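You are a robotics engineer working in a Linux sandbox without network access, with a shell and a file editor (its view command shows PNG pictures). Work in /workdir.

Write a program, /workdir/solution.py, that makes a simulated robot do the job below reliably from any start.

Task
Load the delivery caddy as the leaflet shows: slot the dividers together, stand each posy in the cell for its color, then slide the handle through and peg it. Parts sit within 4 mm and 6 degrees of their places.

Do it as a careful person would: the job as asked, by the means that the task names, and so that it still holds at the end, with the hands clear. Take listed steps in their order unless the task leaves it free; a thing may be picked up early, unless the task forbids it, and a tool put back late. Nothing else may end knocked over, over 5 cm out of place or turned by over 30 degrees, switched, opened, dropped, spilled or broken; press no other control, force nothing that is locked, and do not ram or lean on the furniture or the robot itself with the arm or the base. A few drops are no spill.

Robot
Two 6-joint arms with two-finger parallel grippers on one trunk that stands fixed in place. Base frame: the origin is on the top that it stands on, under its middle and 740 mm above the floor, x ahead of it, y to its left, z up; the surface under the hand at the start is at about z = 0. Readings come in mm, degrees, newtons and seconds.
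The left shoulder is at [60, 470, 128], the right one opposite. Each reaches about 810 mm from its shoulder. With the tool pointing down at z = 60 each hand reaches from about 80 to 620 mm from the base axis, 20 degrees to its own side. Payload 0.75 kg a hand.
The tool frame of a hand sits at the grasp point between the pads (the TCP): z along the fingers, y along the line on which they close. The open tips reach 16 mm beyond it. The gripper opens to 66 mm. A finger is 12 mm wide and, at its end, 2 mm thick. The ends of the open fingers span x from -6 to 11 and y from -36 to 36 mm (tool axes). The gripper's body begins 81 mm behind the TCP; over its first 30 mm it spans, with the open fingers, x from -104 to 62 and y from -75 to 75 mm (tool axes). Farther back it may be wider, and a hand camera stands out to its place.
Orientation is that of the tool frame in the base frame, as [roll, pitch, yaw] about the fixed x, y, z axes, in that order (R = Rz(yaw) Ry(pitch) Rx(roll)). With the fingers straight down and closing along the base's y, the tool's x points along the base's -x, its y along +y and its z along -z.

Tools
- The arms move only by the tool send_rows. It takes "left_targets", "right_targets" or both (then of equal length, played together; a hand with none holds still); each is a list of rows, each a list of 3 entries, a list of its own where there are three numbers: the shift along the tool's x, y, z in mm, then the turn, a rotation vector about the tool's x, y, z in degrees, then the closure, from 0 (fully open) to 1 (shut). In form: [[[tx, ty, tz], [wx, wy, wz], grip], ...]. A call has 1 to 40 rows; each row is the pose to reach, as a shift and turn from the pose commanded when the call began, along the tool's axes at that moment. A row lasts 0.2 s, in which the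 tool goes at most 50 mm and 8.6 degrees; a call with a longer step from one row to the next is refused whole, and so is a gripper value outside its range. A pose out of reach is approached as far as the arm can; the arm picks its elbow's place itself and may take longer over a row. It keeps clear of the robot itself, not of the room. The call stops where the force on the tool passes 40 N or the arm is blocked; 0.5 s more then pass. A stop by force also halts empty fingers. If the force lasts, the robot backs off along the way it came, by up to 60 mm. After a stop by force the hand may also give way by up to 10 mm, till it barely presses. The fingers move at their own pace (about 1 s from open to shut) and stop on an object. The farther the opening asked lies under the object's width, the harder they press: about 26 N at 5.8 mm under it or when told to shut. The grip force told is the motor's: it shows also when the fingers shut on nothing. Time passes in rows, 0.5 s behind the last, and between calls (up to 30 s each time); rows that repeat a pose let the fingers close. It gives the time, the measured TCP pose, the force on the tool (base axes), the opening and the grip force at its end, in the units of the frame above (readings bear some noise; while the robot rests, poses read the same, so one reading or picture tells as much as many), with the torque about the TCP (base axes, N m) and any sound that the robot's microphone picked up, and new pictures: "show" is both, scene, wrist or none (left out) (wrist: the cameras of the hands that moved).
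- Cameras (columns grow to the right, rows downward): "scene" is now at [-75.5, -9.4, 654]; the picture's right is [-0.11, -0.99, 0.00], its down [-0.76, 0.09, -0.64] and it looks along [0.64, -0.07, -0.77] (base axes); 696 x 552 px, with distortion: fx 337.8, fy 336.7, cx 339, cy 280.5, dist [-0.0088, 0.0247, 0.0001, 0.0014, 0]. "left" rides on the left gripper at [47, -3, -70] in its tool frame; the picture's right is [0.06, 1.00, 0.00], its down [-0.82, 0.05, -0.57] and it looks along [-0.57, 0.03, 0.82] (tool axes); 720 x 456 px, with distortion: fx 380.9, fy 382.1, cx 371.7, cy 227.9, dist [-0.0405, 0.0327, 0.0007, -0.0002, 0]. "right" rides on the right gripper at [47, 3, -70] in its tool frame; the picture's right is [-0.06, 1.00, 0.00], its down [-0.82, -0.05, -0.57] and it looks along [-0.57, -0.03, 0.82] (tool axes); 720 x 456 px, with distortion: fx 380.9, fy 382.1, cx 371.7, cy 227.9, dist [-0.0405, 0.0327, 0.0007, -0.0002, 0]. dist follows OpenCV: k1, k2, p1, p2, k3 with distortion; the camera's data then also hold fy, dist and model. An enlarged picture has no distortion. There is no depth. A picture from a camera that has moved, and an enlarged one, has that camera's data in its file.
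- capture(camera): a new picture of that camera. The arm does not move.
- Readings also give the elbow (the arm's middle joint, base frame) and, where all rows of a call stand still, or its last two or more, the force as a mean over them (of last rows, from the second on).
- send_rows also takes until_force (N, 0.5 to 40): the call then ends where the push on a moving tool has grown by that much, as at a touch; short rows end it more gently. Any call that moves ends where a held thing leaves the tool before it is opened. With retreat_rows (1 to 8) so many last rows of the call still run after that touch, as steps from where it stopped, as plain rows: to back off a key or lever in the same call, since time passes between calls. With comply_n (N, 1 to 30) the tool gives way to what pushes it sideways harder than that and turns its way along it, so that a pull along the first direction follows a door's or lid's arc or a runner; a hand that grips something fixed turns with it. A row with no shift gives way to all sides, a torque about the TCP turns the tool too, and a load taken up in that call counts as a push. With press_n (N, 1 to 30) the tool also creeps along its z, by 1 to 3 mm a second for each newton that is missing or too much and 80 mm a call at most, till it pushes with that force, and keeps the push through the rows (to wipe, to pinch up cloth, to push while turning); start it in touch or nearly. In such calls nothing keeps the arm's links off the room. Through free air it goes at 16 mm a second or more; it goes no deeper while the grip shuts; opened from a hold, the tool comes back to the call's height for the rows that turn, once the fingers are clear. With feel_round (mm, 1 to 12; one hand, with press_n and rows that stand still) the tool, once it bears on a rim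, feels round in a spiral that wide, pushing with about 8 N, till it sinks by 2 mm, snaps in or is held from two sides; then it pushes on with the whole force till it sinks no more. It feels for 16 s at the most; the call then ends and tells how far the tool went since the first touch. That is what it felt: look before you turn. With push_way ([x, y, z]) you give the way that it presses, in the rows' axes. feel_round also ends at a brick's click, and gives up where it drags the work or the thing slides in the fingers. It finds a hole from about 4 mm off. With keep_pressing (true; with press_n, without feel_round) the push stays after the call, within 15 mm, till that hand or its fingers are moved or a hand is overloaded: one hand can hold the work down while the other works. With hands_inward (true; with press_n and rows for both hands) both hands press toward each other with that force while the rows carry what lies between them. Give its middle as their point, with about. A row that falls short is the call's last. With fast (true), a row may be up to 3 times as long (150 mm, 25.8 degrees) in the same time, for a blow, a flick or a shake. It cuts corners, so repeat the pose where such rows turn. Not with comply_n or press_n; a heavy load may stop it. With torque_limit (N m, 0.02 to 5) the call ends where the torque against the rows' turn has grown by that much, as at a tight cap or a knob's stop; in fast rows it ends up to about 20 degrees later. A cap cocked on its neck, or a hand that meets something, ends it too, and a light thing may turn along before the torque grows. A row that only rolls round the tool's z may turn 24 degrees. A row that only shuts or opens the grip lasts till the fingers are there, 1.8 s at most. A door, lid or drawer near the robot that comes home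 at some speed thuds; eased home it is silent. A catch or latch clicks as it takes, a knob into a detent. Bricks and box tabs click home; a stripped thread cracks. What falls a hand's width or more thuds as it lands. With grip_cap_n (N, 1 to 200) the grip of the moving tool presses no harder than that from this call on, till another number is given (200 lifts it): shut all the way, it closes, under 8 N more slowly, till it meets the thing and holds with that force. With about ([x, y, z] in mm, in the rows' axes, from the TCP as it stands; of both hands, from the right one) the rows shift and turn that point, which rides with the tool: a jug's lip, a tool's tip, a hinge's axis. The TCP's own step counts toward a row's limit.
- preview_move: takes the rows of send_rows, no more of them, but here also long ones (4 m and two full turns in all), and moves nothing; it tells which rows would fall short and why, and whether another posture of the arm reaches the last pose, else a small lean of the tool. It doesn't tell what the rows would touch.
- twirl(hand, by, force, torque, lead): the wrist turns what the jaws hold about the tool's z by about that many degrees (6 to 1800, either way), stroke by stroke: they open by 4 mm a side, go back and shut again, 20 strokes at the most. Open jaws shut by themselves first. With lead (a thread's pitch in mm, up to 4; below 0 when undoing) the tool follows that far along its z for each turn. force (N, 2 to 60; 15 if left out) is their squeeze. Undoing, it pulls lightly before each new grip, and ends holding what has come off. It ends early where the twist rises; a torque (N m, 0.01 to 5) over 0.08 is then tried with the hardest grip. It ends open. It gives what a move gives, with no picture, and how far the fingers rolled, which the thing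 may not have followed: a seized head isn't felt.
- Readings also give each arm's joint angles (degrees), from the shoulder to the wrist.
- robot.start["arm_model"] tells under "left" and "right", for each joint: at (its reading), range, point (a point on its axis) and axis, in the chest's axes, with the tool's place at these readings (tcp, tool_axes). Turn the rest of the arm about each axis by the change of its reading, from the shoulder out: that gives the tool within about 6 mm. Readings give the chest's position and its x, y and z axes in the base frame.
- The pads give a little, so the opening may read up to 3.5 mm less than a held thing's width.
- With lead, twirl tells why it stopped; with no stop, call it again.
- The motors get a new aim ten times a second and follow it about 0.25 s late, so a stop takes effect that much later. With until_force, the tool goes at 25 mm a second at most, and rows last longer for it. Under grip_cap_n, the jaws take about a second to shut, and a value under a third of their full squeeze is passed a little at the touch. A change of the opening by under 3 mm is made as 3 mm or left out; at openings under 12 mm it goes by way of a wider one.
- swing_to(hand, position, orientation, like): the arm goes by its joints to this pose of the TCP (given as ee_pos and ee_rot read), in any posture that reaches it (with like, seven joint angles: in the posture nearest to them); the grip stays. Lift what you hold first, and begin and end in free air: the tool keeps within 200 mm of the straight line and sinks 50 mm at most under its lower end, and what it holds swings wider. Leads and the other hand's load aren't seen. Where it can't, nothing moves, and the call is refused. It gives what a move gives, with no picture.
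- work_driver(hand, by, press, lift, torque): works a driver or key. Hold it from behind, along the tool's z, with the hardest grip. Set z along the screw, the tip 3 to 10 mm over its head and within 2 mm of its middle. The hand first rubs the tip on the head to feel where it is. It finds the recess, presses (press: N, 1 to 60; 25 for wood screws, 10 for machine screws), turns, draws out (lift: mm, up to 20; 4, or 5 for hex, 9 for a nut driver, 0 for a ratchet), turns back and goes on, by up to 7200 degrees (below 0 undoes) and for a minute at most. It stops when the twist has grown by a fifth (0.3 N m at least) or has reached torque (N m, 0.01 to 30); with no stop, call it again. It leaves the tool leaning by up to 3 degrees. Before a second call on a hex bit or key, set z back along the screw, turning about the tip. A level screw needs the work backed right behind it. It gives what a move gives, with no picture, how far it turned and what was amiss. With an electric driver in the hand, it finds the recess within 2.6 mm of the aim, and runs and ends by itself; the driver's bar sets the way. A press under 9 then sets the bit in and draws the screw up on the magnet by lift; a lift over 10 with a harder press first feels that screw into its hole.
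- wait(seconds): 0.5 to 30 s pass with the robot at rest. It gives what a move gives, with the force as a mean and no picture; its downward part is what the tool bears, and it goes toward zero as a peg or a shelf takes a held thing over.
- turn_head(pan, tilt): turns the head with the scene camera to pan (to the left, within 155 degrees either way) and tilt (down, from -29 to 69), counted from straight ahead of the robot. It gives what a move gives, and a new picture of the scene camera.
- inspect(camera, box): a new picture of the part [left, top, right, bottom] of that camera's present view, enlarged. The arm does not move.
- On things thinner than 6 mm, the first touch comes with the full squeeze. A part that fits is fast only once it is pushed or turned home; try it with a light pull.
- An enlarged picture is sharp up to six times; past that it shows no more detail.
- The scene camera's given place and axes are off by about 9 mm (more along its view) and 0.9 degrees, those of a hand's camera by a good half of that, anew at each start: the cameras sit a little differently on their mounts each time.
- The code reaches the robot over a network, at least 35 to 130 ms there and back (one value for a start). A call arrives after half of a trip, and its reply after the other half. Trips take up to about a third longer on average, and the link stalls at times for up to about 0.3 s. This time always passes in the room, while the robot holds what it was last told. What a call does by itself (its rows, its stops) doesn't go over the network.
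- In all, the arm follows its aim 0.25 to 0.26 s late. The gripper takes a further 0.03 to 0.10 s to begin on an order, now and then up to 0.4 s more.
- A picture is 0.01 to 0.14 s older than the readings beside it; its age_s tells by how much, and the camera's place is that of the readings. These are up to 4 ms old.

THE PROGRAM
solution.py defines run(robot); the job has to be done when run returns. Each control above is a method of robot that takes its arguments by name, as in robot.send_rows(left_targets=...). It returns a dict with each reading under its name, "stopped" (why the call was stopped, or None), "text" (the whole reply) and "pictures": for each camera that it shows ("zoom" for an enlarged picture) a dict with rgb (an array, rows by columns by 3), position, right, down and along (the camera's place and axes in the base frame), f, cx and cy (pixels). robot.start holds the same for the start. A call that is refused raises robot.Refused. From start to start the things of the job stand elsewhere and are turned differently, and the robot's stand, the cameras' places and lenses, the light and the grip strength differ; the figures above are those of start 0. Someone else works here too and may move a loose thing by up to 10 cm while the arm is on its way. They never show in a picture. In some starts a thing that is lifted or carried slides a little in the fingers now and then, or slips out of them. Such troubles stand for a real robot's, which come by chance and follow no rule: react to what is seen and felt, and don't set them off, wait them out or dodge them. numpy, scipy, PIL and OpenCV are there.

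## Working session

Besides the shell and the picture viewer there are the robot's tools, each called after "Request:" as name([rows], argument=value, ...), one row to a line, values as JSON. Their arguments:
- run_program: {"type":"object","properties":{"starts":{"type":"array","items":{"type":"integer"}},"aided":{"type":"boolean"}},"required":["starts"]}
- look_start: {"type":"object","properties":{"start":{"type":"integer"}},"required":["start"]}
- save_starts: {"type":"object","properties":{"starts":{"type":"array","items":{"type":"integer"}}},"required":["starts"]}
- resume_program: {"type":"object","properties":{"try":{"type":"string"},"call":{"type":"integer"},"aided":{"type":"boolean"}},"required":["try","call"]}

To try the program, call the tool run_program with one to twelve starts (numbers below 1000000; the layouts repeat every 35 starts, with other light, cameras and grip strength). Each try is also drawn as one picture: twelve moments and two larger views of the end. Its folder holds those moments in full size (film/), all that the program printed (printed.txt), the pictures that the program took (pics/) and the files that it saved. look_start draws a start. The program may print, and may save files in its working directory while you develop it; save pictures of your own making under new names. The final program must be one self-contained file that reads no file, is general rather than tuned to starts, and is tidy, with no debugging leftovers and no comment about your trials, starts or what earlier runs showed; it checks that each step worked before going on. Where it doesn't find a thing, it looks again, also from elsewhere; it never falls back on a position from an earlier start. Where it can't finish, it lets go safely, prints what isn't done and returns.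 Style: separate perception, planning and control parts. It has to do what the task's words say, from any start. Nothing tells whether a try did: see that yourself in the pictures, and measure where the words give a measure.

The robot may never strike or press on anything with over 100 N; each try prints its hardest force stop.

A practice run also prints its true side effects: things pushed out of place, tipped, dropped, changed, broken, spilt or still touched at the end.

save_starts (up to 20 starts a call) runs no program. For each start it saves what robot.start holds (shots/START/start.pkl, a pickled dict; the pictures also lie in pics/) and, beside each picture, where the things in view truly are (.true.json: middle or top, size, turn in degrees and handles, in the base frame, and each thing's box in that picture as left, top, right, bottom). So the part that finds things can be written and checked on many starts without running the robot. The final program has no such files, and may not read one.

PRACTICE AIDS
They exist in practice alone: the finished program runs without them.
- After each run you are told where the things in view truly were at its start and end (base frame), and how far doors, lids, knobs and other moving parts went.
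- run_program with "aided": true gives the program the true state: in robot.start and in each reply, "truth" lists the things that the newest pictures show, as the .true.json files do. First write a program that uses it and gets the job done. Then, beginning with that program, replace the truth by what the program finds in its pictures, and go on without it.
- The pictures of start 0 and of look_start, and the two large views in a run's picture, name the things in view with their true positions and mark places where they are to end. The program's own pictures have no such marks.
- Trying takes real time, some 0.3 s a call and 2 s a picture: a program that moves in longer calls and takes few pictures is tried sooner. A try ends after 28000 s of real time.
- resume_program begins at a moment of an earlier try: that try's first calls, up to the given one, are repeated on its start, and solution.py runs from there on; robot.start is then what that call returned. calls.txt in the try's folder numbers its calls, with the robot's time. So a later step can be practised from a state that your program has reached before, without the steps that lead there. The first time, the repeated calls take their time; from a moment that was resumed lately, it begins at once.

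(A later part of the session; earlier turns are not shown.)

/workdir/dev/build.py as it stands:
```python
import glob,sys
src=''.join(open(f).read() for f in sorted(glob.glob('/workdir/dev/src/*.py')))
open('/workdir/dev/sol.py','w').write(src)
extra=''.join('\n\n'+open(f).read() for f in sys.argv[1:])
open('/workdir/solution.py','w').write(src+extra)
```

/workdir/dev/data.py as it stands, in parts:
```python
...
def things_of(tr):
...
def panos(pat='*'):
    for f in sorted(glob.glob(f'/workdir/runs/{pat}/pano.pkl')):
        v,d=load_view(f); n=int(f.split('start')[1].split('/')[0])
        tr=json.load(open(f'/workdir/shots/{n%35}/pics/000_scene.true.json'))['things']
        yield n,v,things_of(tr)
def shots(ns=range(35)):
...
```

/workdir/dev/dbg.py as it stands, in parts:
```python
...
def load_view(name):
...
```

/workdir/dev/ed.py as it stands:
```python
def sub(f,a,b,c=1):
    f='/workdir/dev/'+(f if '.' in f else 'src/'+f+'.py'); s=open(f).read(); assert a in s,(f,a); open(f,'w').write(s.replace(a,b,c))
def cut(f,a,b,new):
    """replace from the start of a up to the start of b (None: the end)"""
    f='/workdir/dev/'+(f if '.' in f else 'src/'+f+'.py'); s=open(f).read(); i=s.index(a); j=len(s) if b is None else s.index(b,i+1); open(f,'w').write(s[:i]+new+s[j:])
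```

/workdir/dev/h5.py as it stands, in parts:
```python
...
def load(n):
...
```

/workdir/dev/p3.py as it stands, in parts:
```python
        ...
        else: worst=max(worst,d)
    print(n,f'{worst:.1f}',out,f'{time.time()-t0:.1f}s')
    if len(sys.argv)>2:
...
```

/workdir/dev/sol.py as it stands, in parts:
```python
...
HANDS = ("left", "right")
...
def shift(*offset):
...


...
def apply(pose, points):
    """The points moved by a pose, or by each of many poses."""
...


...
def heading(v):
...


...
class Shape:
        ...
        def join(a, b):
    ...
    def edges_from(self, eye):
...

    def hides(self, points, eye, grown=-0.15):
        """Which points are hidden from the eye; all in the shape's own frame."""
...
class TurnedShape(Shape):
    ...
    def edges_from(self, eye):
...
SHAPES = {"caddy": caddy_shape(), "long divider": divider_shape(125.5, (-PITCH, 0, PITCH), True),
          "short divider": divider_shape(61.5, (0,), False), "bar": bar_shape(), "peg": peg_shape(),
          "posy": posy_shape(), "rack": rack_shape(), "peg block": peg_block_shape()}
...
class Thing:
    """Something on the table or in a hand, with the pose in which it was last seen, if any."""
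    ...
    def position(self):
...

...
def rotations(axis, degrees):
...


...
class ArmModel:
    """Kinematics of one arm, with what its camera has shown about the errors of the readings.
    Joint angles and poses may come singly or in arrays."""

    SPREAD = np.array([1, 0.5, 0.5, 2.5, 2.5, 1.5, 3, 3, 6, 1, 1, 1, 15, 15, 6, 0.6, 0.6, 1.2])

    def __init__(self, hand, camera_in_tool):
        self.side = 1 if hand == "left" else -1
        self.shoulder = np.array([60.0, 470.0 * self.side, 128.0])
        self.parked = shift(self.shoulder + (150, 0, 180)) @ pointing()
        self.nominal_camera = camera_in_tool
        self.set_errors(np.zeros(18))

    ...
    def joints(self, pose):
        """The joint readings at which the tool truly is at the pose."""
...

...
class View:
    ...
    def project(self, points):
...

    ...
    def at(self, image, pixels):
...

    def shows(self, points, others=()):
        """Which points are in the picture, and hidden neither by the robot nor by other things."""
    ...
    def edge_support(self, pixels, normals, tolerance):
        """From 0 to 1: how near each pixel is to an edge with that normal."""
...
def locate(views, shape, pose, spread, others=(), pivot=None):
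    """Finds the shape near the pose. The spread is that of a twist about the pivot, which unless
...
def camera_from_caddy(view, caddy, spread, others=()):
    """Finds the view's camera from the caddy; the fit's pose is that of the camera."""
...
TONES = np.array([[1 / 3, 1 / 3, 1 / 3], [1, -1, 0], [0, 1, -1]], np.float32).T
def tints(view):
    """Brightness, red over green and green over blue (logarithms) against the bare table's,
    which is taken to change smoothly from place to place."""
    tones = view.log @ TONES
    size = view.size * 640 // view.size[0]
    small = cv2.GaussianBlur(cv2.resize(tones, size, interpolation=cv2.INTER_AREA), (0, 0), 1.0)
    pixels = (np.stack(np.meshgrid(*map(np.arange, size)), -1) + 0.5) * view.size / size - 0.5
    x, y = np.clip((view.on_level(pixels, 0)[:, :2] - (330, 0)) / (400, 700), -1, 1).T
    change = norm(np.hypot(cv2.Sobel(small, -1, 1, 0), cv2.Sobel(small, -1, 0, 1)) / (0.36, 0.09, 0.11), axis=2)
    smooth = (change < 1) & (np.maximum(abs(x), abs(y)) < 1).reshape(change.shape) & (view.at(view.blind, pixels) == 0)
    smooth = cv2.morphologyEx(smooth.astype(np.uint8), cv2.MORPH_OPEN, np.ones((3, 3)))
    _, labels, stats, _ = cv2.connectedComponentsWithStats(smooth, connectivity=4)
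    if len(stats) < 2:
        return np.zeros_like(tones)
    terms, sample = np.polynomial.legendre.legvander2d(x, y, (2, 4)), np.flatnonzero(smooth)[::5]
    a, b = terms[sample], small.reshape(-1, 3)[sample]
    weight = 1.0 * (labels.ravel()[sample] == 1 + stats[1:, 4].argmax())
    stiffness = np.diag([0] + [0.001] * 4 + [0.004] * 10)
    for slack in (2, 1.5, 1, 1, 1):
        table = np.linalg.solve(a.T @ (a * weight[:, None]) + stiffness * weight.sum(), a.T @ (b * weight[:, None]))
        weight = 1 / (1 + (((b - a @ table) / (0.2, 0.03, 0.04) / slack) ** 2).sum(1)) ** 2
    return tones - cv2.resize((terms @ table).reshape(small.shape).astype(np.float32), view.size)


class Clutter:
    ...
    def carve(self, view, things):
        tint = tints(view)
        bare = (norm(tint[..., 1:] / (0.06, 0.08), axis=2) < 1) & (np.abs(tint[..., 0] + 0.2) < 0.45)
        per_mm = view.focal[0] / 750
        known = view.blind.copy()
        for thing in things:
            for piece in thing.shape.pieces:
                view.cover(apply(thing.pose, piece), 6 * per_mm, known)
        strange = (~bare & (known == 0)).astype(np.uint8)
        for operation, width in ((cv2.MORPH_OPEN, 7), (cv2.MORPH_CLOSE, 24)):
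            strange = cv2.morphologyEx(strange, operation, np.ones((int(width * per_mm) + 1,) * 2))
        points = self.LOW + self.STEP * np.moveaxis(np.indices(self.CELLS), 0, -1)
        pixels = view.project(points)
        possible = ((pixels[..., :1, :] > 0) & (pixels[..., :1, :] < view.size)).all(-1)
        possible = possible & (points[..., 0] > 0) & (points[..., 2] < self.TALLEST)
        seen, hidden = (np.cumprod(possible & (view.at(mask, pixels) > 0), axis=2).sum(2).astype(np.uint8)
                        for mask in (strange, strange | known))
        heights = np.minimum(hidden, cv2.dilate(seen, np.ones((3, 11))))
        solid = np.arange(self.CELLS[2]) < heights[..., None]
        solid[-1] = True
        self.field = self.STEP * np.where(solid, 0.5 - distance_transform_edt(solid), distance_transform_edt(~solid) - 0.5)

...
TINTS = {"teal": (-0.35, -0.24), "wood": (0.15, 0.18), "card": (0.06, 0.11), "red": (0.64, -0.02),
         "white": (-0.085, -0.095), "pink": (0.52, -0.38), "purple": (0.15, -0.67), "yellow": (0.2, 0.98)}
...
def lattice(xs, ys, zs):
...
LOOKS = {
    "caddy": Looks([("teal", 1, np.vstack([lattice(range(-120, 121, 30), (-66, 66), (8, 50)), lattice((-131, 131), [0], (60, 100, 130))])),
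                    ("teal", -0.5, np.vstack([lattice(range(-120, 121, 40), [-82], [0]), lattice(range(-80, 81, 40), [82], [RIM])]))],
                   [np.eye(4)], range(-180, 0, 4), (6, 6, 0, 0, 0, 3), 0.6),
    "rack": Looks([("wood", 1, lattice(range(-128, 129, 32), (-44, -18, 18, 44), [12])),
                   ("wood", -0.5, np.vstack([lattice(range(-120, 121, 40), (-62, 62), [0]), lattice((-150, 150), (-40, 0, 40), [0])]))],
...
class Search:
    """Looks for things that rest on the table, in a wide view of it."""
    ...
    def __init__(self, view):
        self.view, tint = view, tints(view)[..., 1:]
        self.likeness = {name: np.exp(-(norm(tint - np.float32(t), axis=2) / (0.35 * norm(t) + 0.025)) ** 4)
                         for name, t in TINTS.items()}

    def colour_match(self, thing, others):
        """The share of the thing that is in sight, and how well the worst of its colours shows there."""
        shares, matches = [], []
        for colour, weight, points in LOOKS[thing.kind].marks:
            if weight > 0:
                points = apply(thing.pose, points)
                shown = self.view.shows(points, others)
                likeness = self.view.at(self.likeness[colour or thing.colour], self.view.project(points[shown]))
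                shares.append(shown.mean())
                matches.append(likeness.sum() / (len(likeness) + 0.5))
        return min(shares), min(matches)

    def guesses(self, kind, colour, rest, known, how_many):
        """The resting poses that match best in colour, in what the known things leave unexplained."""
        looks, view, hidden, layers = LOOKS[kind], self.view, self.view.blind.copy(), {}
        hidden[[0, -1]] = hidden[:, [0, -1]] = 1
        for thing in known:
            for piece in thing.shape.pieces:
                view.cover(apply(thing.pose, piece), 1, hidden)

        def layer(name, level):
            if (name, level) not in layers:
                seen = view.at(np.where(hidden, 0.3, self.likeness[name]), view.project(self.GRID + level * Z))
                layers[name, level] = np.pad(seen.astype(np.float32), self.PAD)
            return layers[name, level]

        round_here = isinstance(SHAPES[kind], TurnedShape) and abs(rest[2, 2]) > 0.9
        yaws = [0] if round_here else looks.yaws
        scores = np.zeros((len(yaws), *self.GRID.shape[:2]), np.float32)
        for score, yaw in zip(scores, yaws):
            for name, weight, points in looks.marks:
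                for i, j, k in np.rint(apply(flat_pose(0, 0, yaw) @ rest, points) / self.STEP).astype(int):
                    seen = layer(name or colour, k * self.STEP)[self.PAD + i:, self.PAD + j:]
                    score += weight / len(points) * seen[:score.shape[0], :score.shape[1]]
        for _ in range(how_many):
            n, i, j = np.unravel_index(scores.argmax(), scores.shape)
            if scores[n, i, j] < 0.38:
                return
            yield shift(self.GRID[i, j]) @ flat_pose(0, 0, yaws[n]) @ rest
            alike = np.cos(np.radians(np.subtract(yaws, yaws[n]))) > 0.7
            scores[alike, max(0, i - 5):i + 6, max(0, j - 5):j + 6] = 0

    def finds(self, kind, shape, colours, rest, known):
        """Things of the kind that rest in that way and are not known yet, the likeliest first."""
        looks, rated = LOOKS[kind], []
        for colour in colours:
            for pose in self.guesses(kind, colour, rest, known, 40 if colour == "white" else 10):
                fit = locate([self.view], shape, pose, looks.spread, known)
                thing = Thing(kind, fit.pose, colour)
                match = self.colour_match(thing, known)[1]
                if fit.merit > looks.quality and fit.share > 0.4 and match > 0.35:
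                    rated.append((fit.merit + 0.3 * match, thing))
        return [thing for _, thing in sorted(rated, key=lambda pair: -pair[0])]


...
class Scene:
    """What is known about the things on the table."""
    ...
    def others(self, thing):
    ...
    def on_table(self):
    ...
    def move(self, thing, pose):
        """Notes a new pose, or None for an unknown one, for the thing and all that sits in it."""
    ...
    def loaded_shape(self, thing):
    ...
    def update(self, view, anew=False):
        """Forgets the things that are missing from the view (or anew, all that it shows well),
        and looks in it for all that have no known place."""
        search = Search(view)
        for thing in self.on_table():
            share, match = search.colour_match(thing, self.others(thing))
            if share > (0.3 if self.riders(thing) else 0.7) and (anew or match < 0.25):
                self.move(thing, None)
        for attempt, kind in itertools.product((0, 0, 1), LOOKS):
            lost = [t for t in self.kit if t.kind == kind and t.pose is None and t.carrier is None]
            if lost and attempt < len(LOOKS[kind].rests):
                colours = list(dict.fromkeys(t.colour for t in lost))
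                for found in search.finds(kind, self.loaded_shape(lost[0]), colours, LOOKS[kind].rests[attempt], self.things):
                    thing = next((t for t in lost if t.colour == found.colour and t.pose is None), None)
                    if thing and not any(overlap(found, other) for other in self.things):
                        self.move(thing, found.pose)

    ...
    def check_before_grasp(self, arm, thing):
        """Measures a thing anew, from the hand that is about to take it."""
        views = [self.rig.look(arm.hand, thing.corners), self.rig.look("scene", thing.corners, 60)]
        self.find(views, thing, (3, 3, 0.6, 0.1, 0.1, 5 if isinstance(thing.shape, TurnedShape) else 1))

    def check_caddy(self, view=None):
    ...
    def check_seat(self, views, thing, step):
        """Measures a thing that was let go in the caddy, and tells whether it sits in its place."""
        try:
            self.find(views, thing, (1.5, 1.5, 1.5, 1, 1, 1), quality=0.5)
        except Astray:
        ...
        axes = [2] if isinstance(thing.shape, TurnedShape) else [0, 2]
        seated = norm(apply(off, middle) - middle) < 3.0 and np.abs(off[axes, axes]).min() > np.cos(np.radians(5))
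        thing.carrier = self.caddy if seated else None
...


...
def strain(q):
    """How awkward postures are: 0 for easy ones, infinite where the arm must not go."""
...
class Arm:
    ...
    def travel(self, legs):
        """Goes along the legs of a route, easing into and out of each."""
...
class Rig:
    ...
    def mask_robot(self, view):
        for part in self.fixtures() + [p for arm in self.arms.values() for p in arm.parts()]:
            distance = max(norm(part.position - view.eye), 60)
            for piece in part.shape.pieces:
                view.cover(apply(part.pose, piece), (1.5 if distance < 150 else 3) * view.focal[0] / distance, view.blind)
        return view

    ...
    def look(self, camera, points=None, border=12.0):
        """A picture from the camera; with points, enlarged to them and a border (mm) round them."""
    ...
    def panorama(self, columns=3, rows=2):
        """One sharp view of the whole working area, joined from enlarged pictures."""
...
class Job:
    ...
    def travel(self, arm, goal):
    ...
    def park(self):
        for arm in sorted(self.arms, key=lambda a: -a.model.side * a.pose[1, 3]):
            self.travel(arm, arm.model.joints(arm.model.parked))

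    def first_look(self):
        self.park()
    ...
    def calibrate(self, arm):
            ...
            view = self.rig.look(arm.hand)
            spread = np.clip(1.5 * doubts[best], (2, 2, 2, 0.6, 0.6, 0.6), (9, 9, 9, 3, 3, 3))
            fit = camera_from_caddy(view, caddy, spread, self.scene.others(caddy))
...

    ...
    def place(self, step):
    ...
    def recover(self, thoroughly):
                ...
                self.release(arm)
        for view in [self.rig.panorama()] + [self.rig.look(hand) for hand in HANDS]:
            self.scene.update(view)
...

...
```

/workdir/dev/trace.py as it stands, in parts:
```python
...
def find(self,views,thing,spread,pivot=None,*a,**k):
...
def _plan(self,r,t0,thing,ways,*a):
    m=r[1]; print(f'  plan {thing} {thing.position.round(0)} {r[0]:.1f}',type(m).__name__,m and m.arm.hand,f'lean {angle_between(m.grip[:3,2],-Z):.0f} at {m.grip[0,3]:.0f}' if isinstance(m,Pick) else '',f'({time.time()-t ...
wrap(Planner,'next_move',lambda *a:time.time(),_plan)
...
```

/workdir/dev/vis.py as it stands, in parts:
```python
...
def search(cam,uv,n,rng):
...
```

```bash
cd /workdir/dev && cat > e5.py <<'E'
from ed import *
sub('h_control','''            distance = max(norm(part.position - view.eye), 60)
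            for piece in part.shape.pieces:''','''            distance = max(norm(part.position - view.eye), 60)
            bears_camera = part.kind == "hand" and distance < 120
            for piece in [] if bears_camera else part.shape.pieces:''')
sub('c_robot','3, 3, 6, 1, 1, 1, 15, 15, 6','4, 4, 9, 1, 1, 1, 18, 14, 6')
sub('i_job','(9, 9, 9, 3, 3, 3)','(14, 14, 14, 3.5, 3.5, 3.5)')
E
python3 e5.py; python3 build.py dbg.py; cat > p6.py <<'E'
from data import *
rows={}
for n,v,T in shots([*range(35),*range(1015,1050)]):
    v.pose=camera_from_caddy(v,T[0],[9,9,14,1.3,1.3,1.3]).pose
    t=tints(v); raw=v.log@TONES; tab=raw-t
    g=lattice(range(100,500,20),range(-400,400,20),[0]); g=np.median(v.at(tab,v.project(g)),0)
    for th in T:
        for c,w,p in LOOKS[th.kind].marks:
            if w>0:
                P=apply(th.pose,p); P=P[v.shows(P,[x for x in T if x is not th])]
                if len(P)>len(p)*.7: rows.setdefault((th.kind,c or th.colour+' rose'),[]).append(np.r_[n,np.median(v.at(t,v.project(P)),0),np.median(v.at(raw,v.project(P)),0)-g,np.median(v.at(raw,v.project(P)),0),g])
pickle.dump(rows,open('tints.pkl','wb'))
for k,r in rows.items():
    r=np.array(r); print(k,len(r))
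    for name,s in (('local',1),('global',4),('raw',7)): print('   ',name,*[np.percentile(r[:,s+i],[0,5,50,95,100]) for i in (1,2)])
print(np.percentile(r[:,10:],[0,5,50,95,100],axis=0).T)
E
python3 p6.py
```

```text
('caddy', 'teal') 70
    local [-0.37 -0.37 -0.35 -0.34 -0.33] [-0.25 -0.25 -0.24 -0.23 -0.22]
    global [-0.37 -0.36 -0.35 -0.33 -0.33] [-0.25 -0.24 -0.23 -0.22 -0.22]
    raw [-0.27 -0.25 -0.2  -0.15 -0.12] [-0.07 -0.05  0.    0.05  0.07]
('short divider', 'card') 110
    local [0.03 0.04 0.09 0.12 0.13] [0.1  0.12 0.15 0.19 0.21]
    global [0.03 0.05 0.09 0.12 0.13] [0.12 0.14 0.17 0.22 0.24]
    raw [0.15 0.17 0.24 0.29 0.31] [0.31 0.34 0.41 0.46 0.5 ]
('posy', 'white') 492
    local [-0.12 -0.1  -0.09 -0.07 -0.04] [-0.16 -0.13 -0.11 -0.08 -0.06]
    global [-0.12 -0.1  -0.09 -0.08 -0.05] [-0.15 -0.14 -0.12 -0.1  -0.08]
    raw [-0.03  0.01  0.06  0.12  0.14] [0.04 0.06 0.11 0.16 0.2 ]
('posy', 'white rose') 122
    local [-0.12 -0.11 -0.09 -0.07 -0.07] [-0.13 -0.11 -0.09 -0.07 -0.05]
    global [-0.12 -0.11 -0.09 -0.08 -0.08] [-0.14 -0.12 -0.1  -0.08 -0.07]
    raw [-0.04  0.    0.06  0.11  0.13] [0.05 0.08 0.13 0.18 0.19]
('posy', 'yellow rose') 133
    local [0.14 0.17 0.2  0.22 0.23] [0.73 0.92 1.   1.06 1.11]
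    global [0.14 0.16 0.19 0.21 0.23] [0.75 0.9  0.99 1.05 1.11]
    raw [0.25 0.29 0.34 0.39 0.41] [0.98 1.13 1.22 1.29 1.35]
('posy', 'pink rose') 119
    local [0.44 0.47 0.51 0.56 0.57] [-0.42 -0.4  -0.37 -0.34 -0.33]
    global [0.44 0.46 0.5  0.55 0.57] [-0.43 -0.42 -0.39 -0.36 -0.35]
    raw [0.52 0.58 0.65 0.72 0.75] [-0.25 -0.21 -0.16 -0.11 -0.08]
('posy', 'purple rose') 105
    local [0.12 0.14 0.15 0.17 0.19] [-0.72 -0.69 -0.66 -0.63 -0.6 ]
    global [0.11 0.12 0.15 0.16 0.18] [-0.74 -0.71 -0.68 -0.65 -0.62]
    raw [0.23 0.23 0.3  0.34 0.37] [-0.53 -0.5  -0.45 -0.39 -0.36]
('bar', 'wood') 70
    local [0.12 0.13 0.13 0.15 0.2 ] [0.16 0.16 0.17 0.19 0.26]
    global [0.12 0.13 0.14 0.15 0.2 ] [0.15 0.16 0.18 0.19 0.27]
    raw [0.22 0.25 0.28 0.34 0.4 ] [0.33 0.36 0.4  0.47 0.55]
('peg', 'red') 130
    local [0.5  0.53 0.61 0.72 0.75] [-0.04 -0.02  0.    0.05  0.06]
    global [0.5  0.53 0.61 0.72 0.76] [-0.02 -0.01  0.01  0.07  0.09]
    raw [0.62 0.67 0.76 0.89 0.94] [0.15 0.18 0.25 0.32 0.37]
('long divider', 'card') 10
    local [0.08 0.08 0.09 0.11 0.11] [0.12 0.13 0.16 0.18 0.18]
    global [0.08 0.08 0.09 0.11 0.11] [0.15 0.15 0.19 0.21 0.21]
    raw [0.21 0.21 0.25 0.27 0.27] [0.36 0.37 0.43 0.43 0.43]
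('rack', 'wood') 1
    local [0.17 0.17 0.17 0.17 0.17] [0.18 0.18 0.18 0.18 0.18]
    global [0.17 0.17 0.17 0.17 0.17] [0.21 0.21 0.21 0.21 0.21]
    raw [0.32 0.32 0.32 0.32 0.32] [0.41 0.41 0.41 0.41 0.41]
[[4.69 4.69 4.69 4.69 4.69]
 [0.15 0.15 0.15 0.15 0.15]
 [0.2  0.2  0.2  0.2  0.2 ]]
```

```bash
cd /workdir/dev && cat > e5.py <<'E'
from ed import *
sub('f_detect','''    """Brightness, red over green and green over blue (logarithms) against the bare table's,
    which is taken to change smoothly from place to place."""''','''    """Brightness, red over green and green over blue (logarithms) against the bare table's, which
    changes smoothly from place to place with the light; and that change from its usual look."""''')
sub('f_detect','return np.zeros_like(tones)','return 0 * tones, 0 * tones')
sub('f_detect','''    return tones - cv2.resize((terms @ table).reshape(small.shape).astype(np.float32), view.size)''','''    local = cv2.resize((terms @ table).reshape(small.shape).astype(np.float32), view.size)
    return tones - local, local - np.median(b[weight >= 0.3 * weight.max()], axis=0)''')
sub('f_detect','tint = tints(view)\n','tint = tints(view)[0]\n')
cut('f_find','        self.view, tint = view','    def colour_match','''        self.view, self.likeness = view, {}
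        tint, light = (image[..., 1:] for image in tints(view))
        for name, usual in TINTS.items():       # a thing may catch any part of the table's local light
            off = tint - np.float32(usual)
            missed = np.clip(-(off * light).sum(2) / ((light ** 2).sum(2) + 1e-6), 0, 1)[..., None]
            self.likeness[name] = np.exp(-(norm(off + missed * light, axis=2) / (0.35 * norm(usual) + 0.025)) ** 4)

''')
sub('f_find','''        for _ in range(how_many):
            n, i, j''','''        if round_here:
            hopeful = scores[0] > 0.3
            scores[0, hopeful] += 1.5 * (self.outline_match(SHAPES[kind], rest, self.GRID[hopeful]) - 0.3)
        for _ in range(how_many):
            n, i, j''')
sub('f_find','''    def guesses(self''','''    def outline_match(self, shape, rest, places):
        """How well the picture's edges follow a round shape that stands at each of the places."""
        eye = apply(inv(rest), (450, 0, 600))
        points, tangents = shape.edges_from(eye)
        facing = np.flatnonzero(~shape.hides(points, eye))[::3]
        poses = rotations(2, heading((self.view.eye - places).T)) @ rest
        pixels, ahead = (self.view.project(apply(poses, p[facing]) + places[:, None]) for p in (points, points + tangents))
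        return self.view.edge_support(pixels, (ahead - pixels)[..., ::-1] * [-1, 1], 5.0).mean(1)

    def guesses(self''')
cut('f_find','    def finds(self',None,'''    def finds(self, kind, shape, colours, rests, known):
        """Things of the kind that rest in one of these ways and are not known yet, the likeliest first."""
        looks, rated = LOOKS[kind], []
        for colour, (rank, rest) in itertools.product(colours, enumerate(rests)):
            for pose in self.guesses(kind, colour, rest, known, 24 if colour == "white" else 10):
                fit = locate([self.view], shape, pose, looks.spread, known)
                thing = Thing(kind, fit.pose, colour)
                match = self.colour_match(thing, known)[1]
                if fit.merit > looks.quality and fit.share > 0.4 and match > 0.35:
                    rated.append((fit.merit + 0.2 * match - 0.03 * rank, thing))
        return [thing for _, thing in sorted(rated, key=lambda pair: -pair[0])]
''')
cut('f_scene','        for attempt, kind in itertools','                    thing = next','''        for kind in 2 * list(LOOKS):        # what is found in the first round explains what it hides
            lost = [t for t in self.kit if t.kind == kind and t.pose is None and t.carrier is None]
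            if lost:
                colours, rests = dict.fromkeys(t.colour for t in lost), LOOKS[kind].rests[:1 + self.levelled]
                for found in search.finds(kind, self.loaded_shape(lost[0]), colours, rests, self.things):
''')
E
python3 e5.py; python3 build.py dbg.py; cat > p7.py <<'E'
"""detection on saved views, in their own frame: python3 p7.py RUNPAT [views] [all rests]"""
from data import *
class R:
    def held(s): return []
for f in sorted(glob.glob(f'/workdir/runs/{sys.argv[1]}/pano.pkl')):
    n=int(f.split('start')[1].split('/')[0]); T=things_of(json.load(open(f'/workdir/shots/{n%35}/pics/000_scene.true.json'))['things'])
    v,d=load_view(f); W=camera_from_caddy(v,T[0],[12,12,16,1.5,1.5,1.5]).pose@inv(v.pose)
    for k in (eval(sys.argv[2]) if len(sys.argv)>2 else [1]):
        v,d=load_view(f if k==1 else f.replace('pano',f'view{k}')); v.pose=W@v.pose
        t0=time.time(); sc=Scene(R()); sc.levelled=len(sys.argv)>3; sc.update(v); out=[]; worst=0
        for th in sc.kit:
            if th.pose is None: out.append(f'-{th}') if k==1 else 0; continue
            d=min([norm(t.position-th.position) for t in T if str(t)==str(th)] or [0])
            if d>5: out.append(f'{th} off {d:.0f} {th.position.round(0)}')
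            else: worst=max(worst,d); out.append(f'+{th}') if k>1 else 0
        print(n,k,f'{worst:.1f}',out,f'{time.time()-t0:.1f}s',flush=True)
E
(python3 p7.py '011*' [1] a > m1.txt & python3 p7.py '01[23]*' [1] a > m2.txt; wait; cat m1.txt m2.txt)
```

```text
36 1 1.8 [] 24.9s
37 1 2.6 [] 24.2s
40 1 2.4 [] 25.1s
42 1 2.5 [] 25.8s
46 1 3.5 [] 24.9s
48 1 2.0 [] 25.3s
52 1 3.2 [] 26.4s
55 1 2.2 [] 26.7s
58 1 2.1 [] 17.9s
61 1 1.4 [] 14.7s
64 1 3.4 [] 14.8s
67 1 2.2 [] 14.6s
102 1 2.5 [] 25.1s
71 1 2.3 [] 24.8s
73 1 3.8 ['-peg'] 25.7s
88 1 2.6 [] 28.3s
105 1 3.6 [] 25.9s
106 1 3.9 [] 25.6s
108 1 4.5 ['-peg'] 27.9s
137 1 2.5 [] 26.2s
```

```bash
cd /workdir/dev && cat > p8.py <<'E'
"""python3 p8.py RUN CALL views: colour match of known things, and re-finding each"""
from data import *
class R:
    def held(s): return []
run=sys.argv[1]; S,_=pickle.load(open(f'/workdir/runs/{run}/states.pkl','rb')); d=S[int(sys.argv[2])]
for k in eval(sys.argv[3]):
    sc=Scene(R()); sc.levelled=True
    for t,(p,s,c) in zip(sc.kit,d['kit']): t.pose,t.seat,t.carrier=p,s,None if c is None else sc.kit[c]
    v,_=load_view(f'/workdir/runs/{run}/view{k}.pkl'); se=Search(v); out=[]; old={t:t.pose for t in sc.kit}
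    M={t:se.colour_match(t,sc.others(t)) for t in sc.on_table()}
    for t in M:
        if t.kind!='caddy': sc.move(t,None)
    sc.update(v)
    for t in sc.kit:
        if t.carrier is None and (t in M and M[t][0]>.5 or t.pose is not None and t.kind!='caddy'): out.append(f"{t} {'%.1f/%.1f'%M[t] if t in M else ''} "+('LOST' if t.pose is None else f'{norm(t.position-old[t][:3,3]):.0f}mm' if old[t] is not None else str(t.position.round(0))))
    print(k,' | '.join(out),flush=True)
E
(python3 p8.py 013_start137 460 'range(12,18)' > m1.txt & python3 p8.py 013_start137 460 'range(18,26)' > m2.txt; wait; cat m1.txt m2.txt); grep -v "stage\|   find\|grip\|plan" ../runs/013_start108/out.txt | cut -c1-200 | tail -32
```

```text
12 caddy 0.7/1.0 0mm | rack 1.0/1.0 0mm | peg block 1.0/0.5 0mm | bar 1.0/0.9 0mm | peg 1.0/0.9 0mm | peg 1.0/0.9 0mm | purple posy 1.0/0.9 1mm | yellow posy  [ 203. -376.    0.]
13 caddy 0.6/0.8 0mm | peg 1.0/0.9 1mm
14 rack 0.7/1.0 2mm | peg 0.0/0.0 278mm | peg 1.0/0.9 LOST
15 purple posy 1.0/0.3 LOST
16 peg block 0.4/0.8 0mm | bar 0.9/1.0 1mm
17 purple posy 1.0/0.6 0mm
18 
19 rack 0.4/0.9 1mm
20 bar 0.6/0.6 3mm | peg 1.0/0.8 1mm
21 peg 0.3/0.9 5mm
22 purple posy 1.0/0.6 1mm
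23 caddy 0.7/1.0 0mm | rack 1.0/0.9 1mm | peg block 1.0/0.5 0mm | bar 1.0/0.9 0mm | peg 1.0/0.8 0mm | peg 1.0/0.9 0mm | purple posy 1.0/0.9 1mm | yellow posy  [ 203. -376.    0.]
24 peg block 1.0/0.9 1mm | bar 0.6/0.9 1mm | peg 0.0/0.0 278mm | peg 1.0/0.9 LOST
25 purple posy 1.0/0.6 1mm
== the purple posy of the back row t 373.1 real 419 call 272
   seat the purple posy of the back row True [ 0.2 -0.9  0.5]
== the white posy of the back row t 440.8 real 494 call 320
   seat the white posy of the back row True [-0.5  0.4  0.3]
== the pink posy of the front row t 515.6 real 566 call 368
   seat the pink posy of the front row True [-0.  -0.5  0.7]
== the white posy of the front row t 557.8 real 605 call 402
   seat the white posy of the front row True [ 0.1 -0.2  0.8]
== the yellow posy of the front row t 629.6 real 675 call 449
   seat the yellow posy of the front row True [-1.4 -0.8  0.9]
== the purple posy of the front row t 666.1 real 715 call 477
   seat the purple posy of the front row True [-1.4 -1.3  0.6]
   seat the yellow posy of the back row True [ 0.1 -0.1  0.8]
   seat the pink posy of the back row True [0.6 0.  0.5]
   seat the purple posy of the back row True [ 0.2 -0.9  0.5]
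   seat the white posy of the back row True [-0.8  0.6  0.2]
   seat the pink posy of the front row True [-0.  -0.8  0.9]
   seat the white posy of the front row True [ 0.  -0.5  0.9]
   seat the yellow posy of the front row True [-1.8 -1.3  0.9]
   seat the purple posy of the front row True [-2.1 -1.9  1. ]
== the handle t 711.3 real 767 call 508
   update 5 lost ['peg'] moved []
   update 6 lost [] moved [('peg', [427.0, 260.0, 8.0])]
   seat the handle True [ 0.7 -0.5 -0.6]
== the left peg t 866.0 real 931 call 594
   seat the left peg True [-0.  -0.  -0.6]
== the right peg t 896.2 real 964 call 620
   seat the right peg True [ 2.1 -1.2 -0.7]
   seat the left peg True [ 1.9  0.6 -0.9]
   seat the right peg True [ 2.5 -1.1 -1. ]
The caddy is loaded.
done 652 273 1010
```

```bash
cd /workdir/runs && grep -n -B12 -A10 "Setback" 013_start108/out.txt | cut -c1-170; grep -h "WIGGLE\|!!" 013_start1{06,08,37}/out.txt; sed -n '/== the handle/,$p' 013_start108/out.txt | cut -c1-130
```

```text
53-   seat the middle short divider True [ 1.4 -0.1  0. ]
54-== the left short divider t 231.2 real 251 call 154
55-  plan short divider [534. 368.   6.] 0.9 Pick left lean 15 at -36 (0.1s) call 154
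56-   find short divider q0.95 n379 d [ 0.5  1.5 -0.5 -0.  -0.   0.1]  o 14
57-   grip 243.1 left [499.  372.4  47.4] F [-0.4, 0.7, 4.4] o 2.9 32.8  
58-  plan short divider [536. 370.  56.] 0.6 Insert left  (0.0s) call 162
59-   find short divider q0.88 n443 d [ 0.4  0.4 -0.2 -0.6  0.1 -1. ]  o 15
60-   stage [ 1.   0.8  0.2  0.1 -0.1 -0.1] F [0.3, -1.4, 3.0] o 2.9
61-   stage [-0.9 -0.6  0.3  0.  -0.   0. ] F [0.5, -0.7, 3.0] o 2.9
62-   stage [-3.4 -2.5 -1.1 -0.1  0.4 -0. ] F [-5.9, 5.6, -0.6] o 2.9
63-   WIGGLE short divider 2.0 lag 9.4 call 171
64-   WIGGLE short divider 3.5 lag 7.7 call 172
65:Setback: the short divider does not go in.
66-   RECOVER False call 177
67-   update 2 lost ['peg'] moved []
68-   update 3 lost ['peg'] moved []
69-   update 4 lost ['peg'] moved []
70-== the left short divider t 269.8 real 302 call 185
71-  plan short divider [349. 144.  78.] 0.5 Insert left  (0.0s) call 185
72-   find caddy q0.92 n717 d [ 1.8  0.2  0.  -0.  -0.  -0.7]  o 16
73-   find short divider q0.87 n400 d [-1.2 -0.9 -3.   1.2  4.7  0.2]  o 17
74-   stage [-0.4 -0.7 -0.  -0.2  0.1 -0.4] F [3.6, -5.1, 0.0] o 2.9
75-   stage [ 0.8  0.3 -0.6  0.  -0.2 -0.2] F [-0.8, 0.1, 3.3] o 2.9
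   WIGGLE short divider 2.0 lag 9.4 call 171
   WIGGLE short divider 3.5 lag 7.7 call 172
== the handle t 711.3 real 767 call 508
   update 5 lost ['peg'] moved []
   update 6 lost [] moved [('peg', [427.0, 260.0, 8.0])]
  plan peg [345. 245.   7.] 6.1 Pick left lean 130 at -11 (5.6s) call 518
   find peg q0.89 n232 d [-0.7 -0.2  0.3 -0.   0.  -0.6]  o 68
   grip 763.3 left [343.1 238.9  18.3] F [2.9, -0.8, 0.2] o 14.7 19.3  
  plan peg [344. 245.  29.] 5.0 Lay left  (3.1s) call 528
   find peg q0.83 n87 d [ 0.6 -0.3 -0.3 -0.4  1.  -0.2]  o 69
  plan peg [427. 260.   8.] 6.3 Pick left lean 90 at -12 (5.2s) call 536
   find peg q0.72 n162 d [ 0.5 -0.5  0.1 -0.  -0.  -0.6]  o 70
   grip 801.0 left [436.5 259.4  17.5] F [1.5, -0.8, 6.4] o 14.7 19.6  
  plan peg [427. 261.  30.] 4.1 Lay left  (2.8s) call 545
   find peg q0.77 n102 d [ 0.1  0.1 -1.5 -0.   3.3 -0.3]  o 71
  plan bar [132. 106.   9.] 0.5 Pick left lean 15 at 158 (0.0s) call 553
   find bar q0.94 n441 d [-0.3 -0.6  0.5  0.   0.   0. ]  o 72
   grip 831.8 left [186.9 254.   18.1] F [1.7, 0.9, 10.6] o 17.3 32.6  
  plan bar [130. 107.  43.] 0.2 Insert left  (0.0s) call 561
   find bar q0.95 n665 d [ 0.3  0.6 -0.1 -0.6  0.1 -0.5]  o 73
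   stage [ 0.8  0.7 -0.2  0.2  0.1 -0.3] F [6.0, 2.7, 1.4] o 17.3
   stage [ 0.2 -0.   0.2 -0.1 -0.1  0.1] F [4.7, 2.6, 1.4] o 17.3
   find bar q0.96 n616 d [ 0.2 -0.1  0.6 -0.3 -0.  -0. ]  o 74
   stage [-0.7  0.1 -0.6  0.2 -0.1  0.1] F [4.5, 2.1, 1.1] o 17.3
   stage [ 1.3  0.3 -0.4  0.4 -0.1  0. ] F [5.5, 0.7, -0.1] o 17.3
   stage [ 1.  -0.  -1.1  0.1 -0.4 -0.1] F [-6.6, 2.2, -1.7] o 17.3
   find bar q0.96 n638 d [-0.5 -0.2 -0.2  0.4  0.2 -0. ]  o 75
   stage [ 1.   0.5 -0.5  0.  -0.1  0.1] F [-4.6, 2.6, -2.1] o 17.3
   stage [ 0.7 -0.6 -0.9  0.1 -0.1  0.1] F [-3.8, 3.6, -0.8] o 17.3
   stage [ 0.3 -0.5 -0.3  0.1 -0.2 -0. ] F [-4.6, 2.7, -0.8] o 17.3
   find bar q0.93 n558 d [-0.4 -0.2 -0.2  0.2  0.  -0.1]  o 76
   stage [-0.9 -0.2 -0.6  0.1 -0.1  0.2] F [3.9, -2.2, 0.5] o 17.3
   stage [-0.7 -0.1 -0.7  0.2  0.   0. ] F [5.1, -3.1, 1.1] o 17.3
   find bar q0.95 n686 d [-0.6 -0.7 -0.6 -0.   0.2  0. ]  o 77
   seat the handle True [ 0.7 -0.5 -0.6]
== the left peg t 866.0 real 931 call 594
  plan peg [175.  -0.   8.] 1.1 Pick left lean 80 at -11 (0.3s) call 594
  plan peg [160. -59.  10.] 1.4 Pick left lean 80 at -11 (0.3s) call 594
   find peg q0.74 n253 d [ 1.9  0.1 -2.1  0.   0.  -0.3]  o 78
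   grip 879.3 left [189.3 -11.6  19.1] F [1.6, -6.5, -0.6] o 14.4 19.5  
  plan peg [178.  -0.  28.] 0.6 Insert left  (0.0s) call 603
   find peg q0.89 n254 d [ 1.6 -0.1 -2.2  0.2 -1.3 -0.5]  o 79
   stage [-0.1  0.  -0.6 -0.1  0.4  0.3] F [1.7, 1.3, 1.9] o 14.4
   find peg q0.85 n145 d [-0.4 -0.3 -0.2 -0.1  0.1  0.3]  o 80
   stage [-0.2 -0.7 -0.2 -0.1  0.   0. ] F [-4.6, 0.6, -0.1] o 14.4
   stage [-0.3  0.4 -0.1  0.1 -0.1  0.2] F [0.8, 0.1, 4.0] o 14.4
   find peg q0.90 n196 d [ 0.6 -0.  -0.6  0.1 -0.3 -0. ]  o 81
   seat the left peg True [-0.  -0.  -0.6]
== the right peg t 896.2 real 964 call 620
  plan peg [160. -59.  10.] 1.0 Pick right lean 80 at -11 (0.4s) call 620
   find peg q0.80 n262 d [-1.2  0.5 -3.5  0.  -0.   0.9]  o 82
   grip 908.5 right [168.9 -49.5  16.3] F [-0.7, -5.0, 4.3] o 14.7 19.9  
  plan peg [160. -57.  28.] 1.6 Insert right  (0.0s) call 629
   find peg q0.82 n181 d [ 0.2 -1.3 -0.3  0.   1.5 -0. ]  o 83
   stage [ 0.7  0.5  0.3  0.   0.  -0. ] F [0.3, -0.5, 1.8] o 14.7
   find peg q0.68 n89 d [ 0.3  0.1  1.3 -0.  -2.3 -0. ]  o 84
   stage [-0.5  0.9 -0.2 -0.1  0.1 -0.1] F [0.7, -0.3, -2.6] o 14.7
   stage [-0.5  0.3 -0.  -0.3  0.2  0.1] F [-0.3, 0.1, 2.5] o 14.7
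   find peg q0.91 n196 d [-0.8 -2.1 -0.9  0.4 -0.3  0. ]  o 85
   seat the right peg True [ 2.1 -1.2 -0.7]
   find peg q0.82 n187 d [ 0.6 -2.  -0.2  0.1  0.1  0. ]  o 86
   seat the left peg True [ 1.9  0.6 -0.9]
   find peg q0.85 n142 d [ 0.1 -0.4 -0.2 -0.1 -0.2 -0. ]  o 87
   seat the right peg True [ 2.5 -1.1 -1. ]
The caddy is loaded.
done 652 273 1010
```

```bash
cd /workdir/dev && cat > e5.py <<'E'
from ed import *
sub('f_scene','levelled','surveyed',99); sub('trace.py','levelled','surveyed',99); sub('mock.py','levelled','surveyed',99); sub('p7.py','levelled','surveyed',99); sub('p8.py','levelled','surveyed',99)
sub('f_scene','''        self.find(views, thing, (3, 3, 0.6, 0.1, 0.1, 5 if isinstance(thing.shape, TurnedShape) else 1))
''','''        try:
            self.find(views, thing, (3, 3, 1, 0.3, 0.3, 5 if isinstance(thing.shape, TurnedShape) else 1))
        except Astray:
            self.move(thing.carrier or thing, None)
            raise
''')
sub('f_scene','< 3.0 and','< 3.5 and')
sub('i_job','for view in [self.rig.panorama()] + [self.rig.look(hand) for hand in HANDS]:','for view in [self.rig.look(hand) for hand in HANDS] + [self.rig.panorama()]:')
sub('i_job','''            self.travel(arm, arm.model.joints(arm.model.parked))

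    def first''','''            above = arm.model.joints(np.array([shift(z * Z) @ arm.pose for z in (120, 80, 40)]))
            for q in above[np.isfinite(strain(above)) & (arm.pose[2, 3] < 170)][:1]:
                self.travel(arm, q)
            self.travel(arm, arm.model.joints(arm.model.parked))

    def first''')
E
python3 e5.py; python3 build.py dbg.py; python3 mock.py 0.002 4 7; python3 build.py dbg.py trace.py; cat > ev.py <<'E'
"""summary of runs: python3 ev.py PATTERN"""
import sys,glob,re
for f in sorted(glob.glob(f'/workdir/runs/{sys.argv[1]}/out.txt')):
    L=open(f).read().split('\n'); print('##',f.split('/')[3],L[-3][:40],L[-2]); step='';n=0
    for i,l in enumerate(L):
        if l.startswith('=='): step=l[7:].split(' t ')[0]
        m=re.match(r'\s+find (.*) q(\S+) n(\d+) d \[(.*?)\]',l)
        odd=m and (max(abs(float(x)) for x in m[4].split())>5 or float(m[2])<.66)
        if odd or re.search('Setback|WIGGLE|!!|NOT FOUND|Error|Giving',l) or re.search(r"update.*moved \[\(",l):
            n+=1
            if n<int(sys.argv[2] if len(sys.argv)>2 else 14): print(f'  {i+1} [{step[:22]}]',re.sub(r'\s+',' ',l.strip())[:130])
E
```

```text
4 L L L L R R R R R R R R (3s)L L L_R <The caddy is loaded.> 1666 27s
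7 L L L L R L L R (2s)R R R R (3s)L L R <The caddy is loaded.> 1683 19s
```

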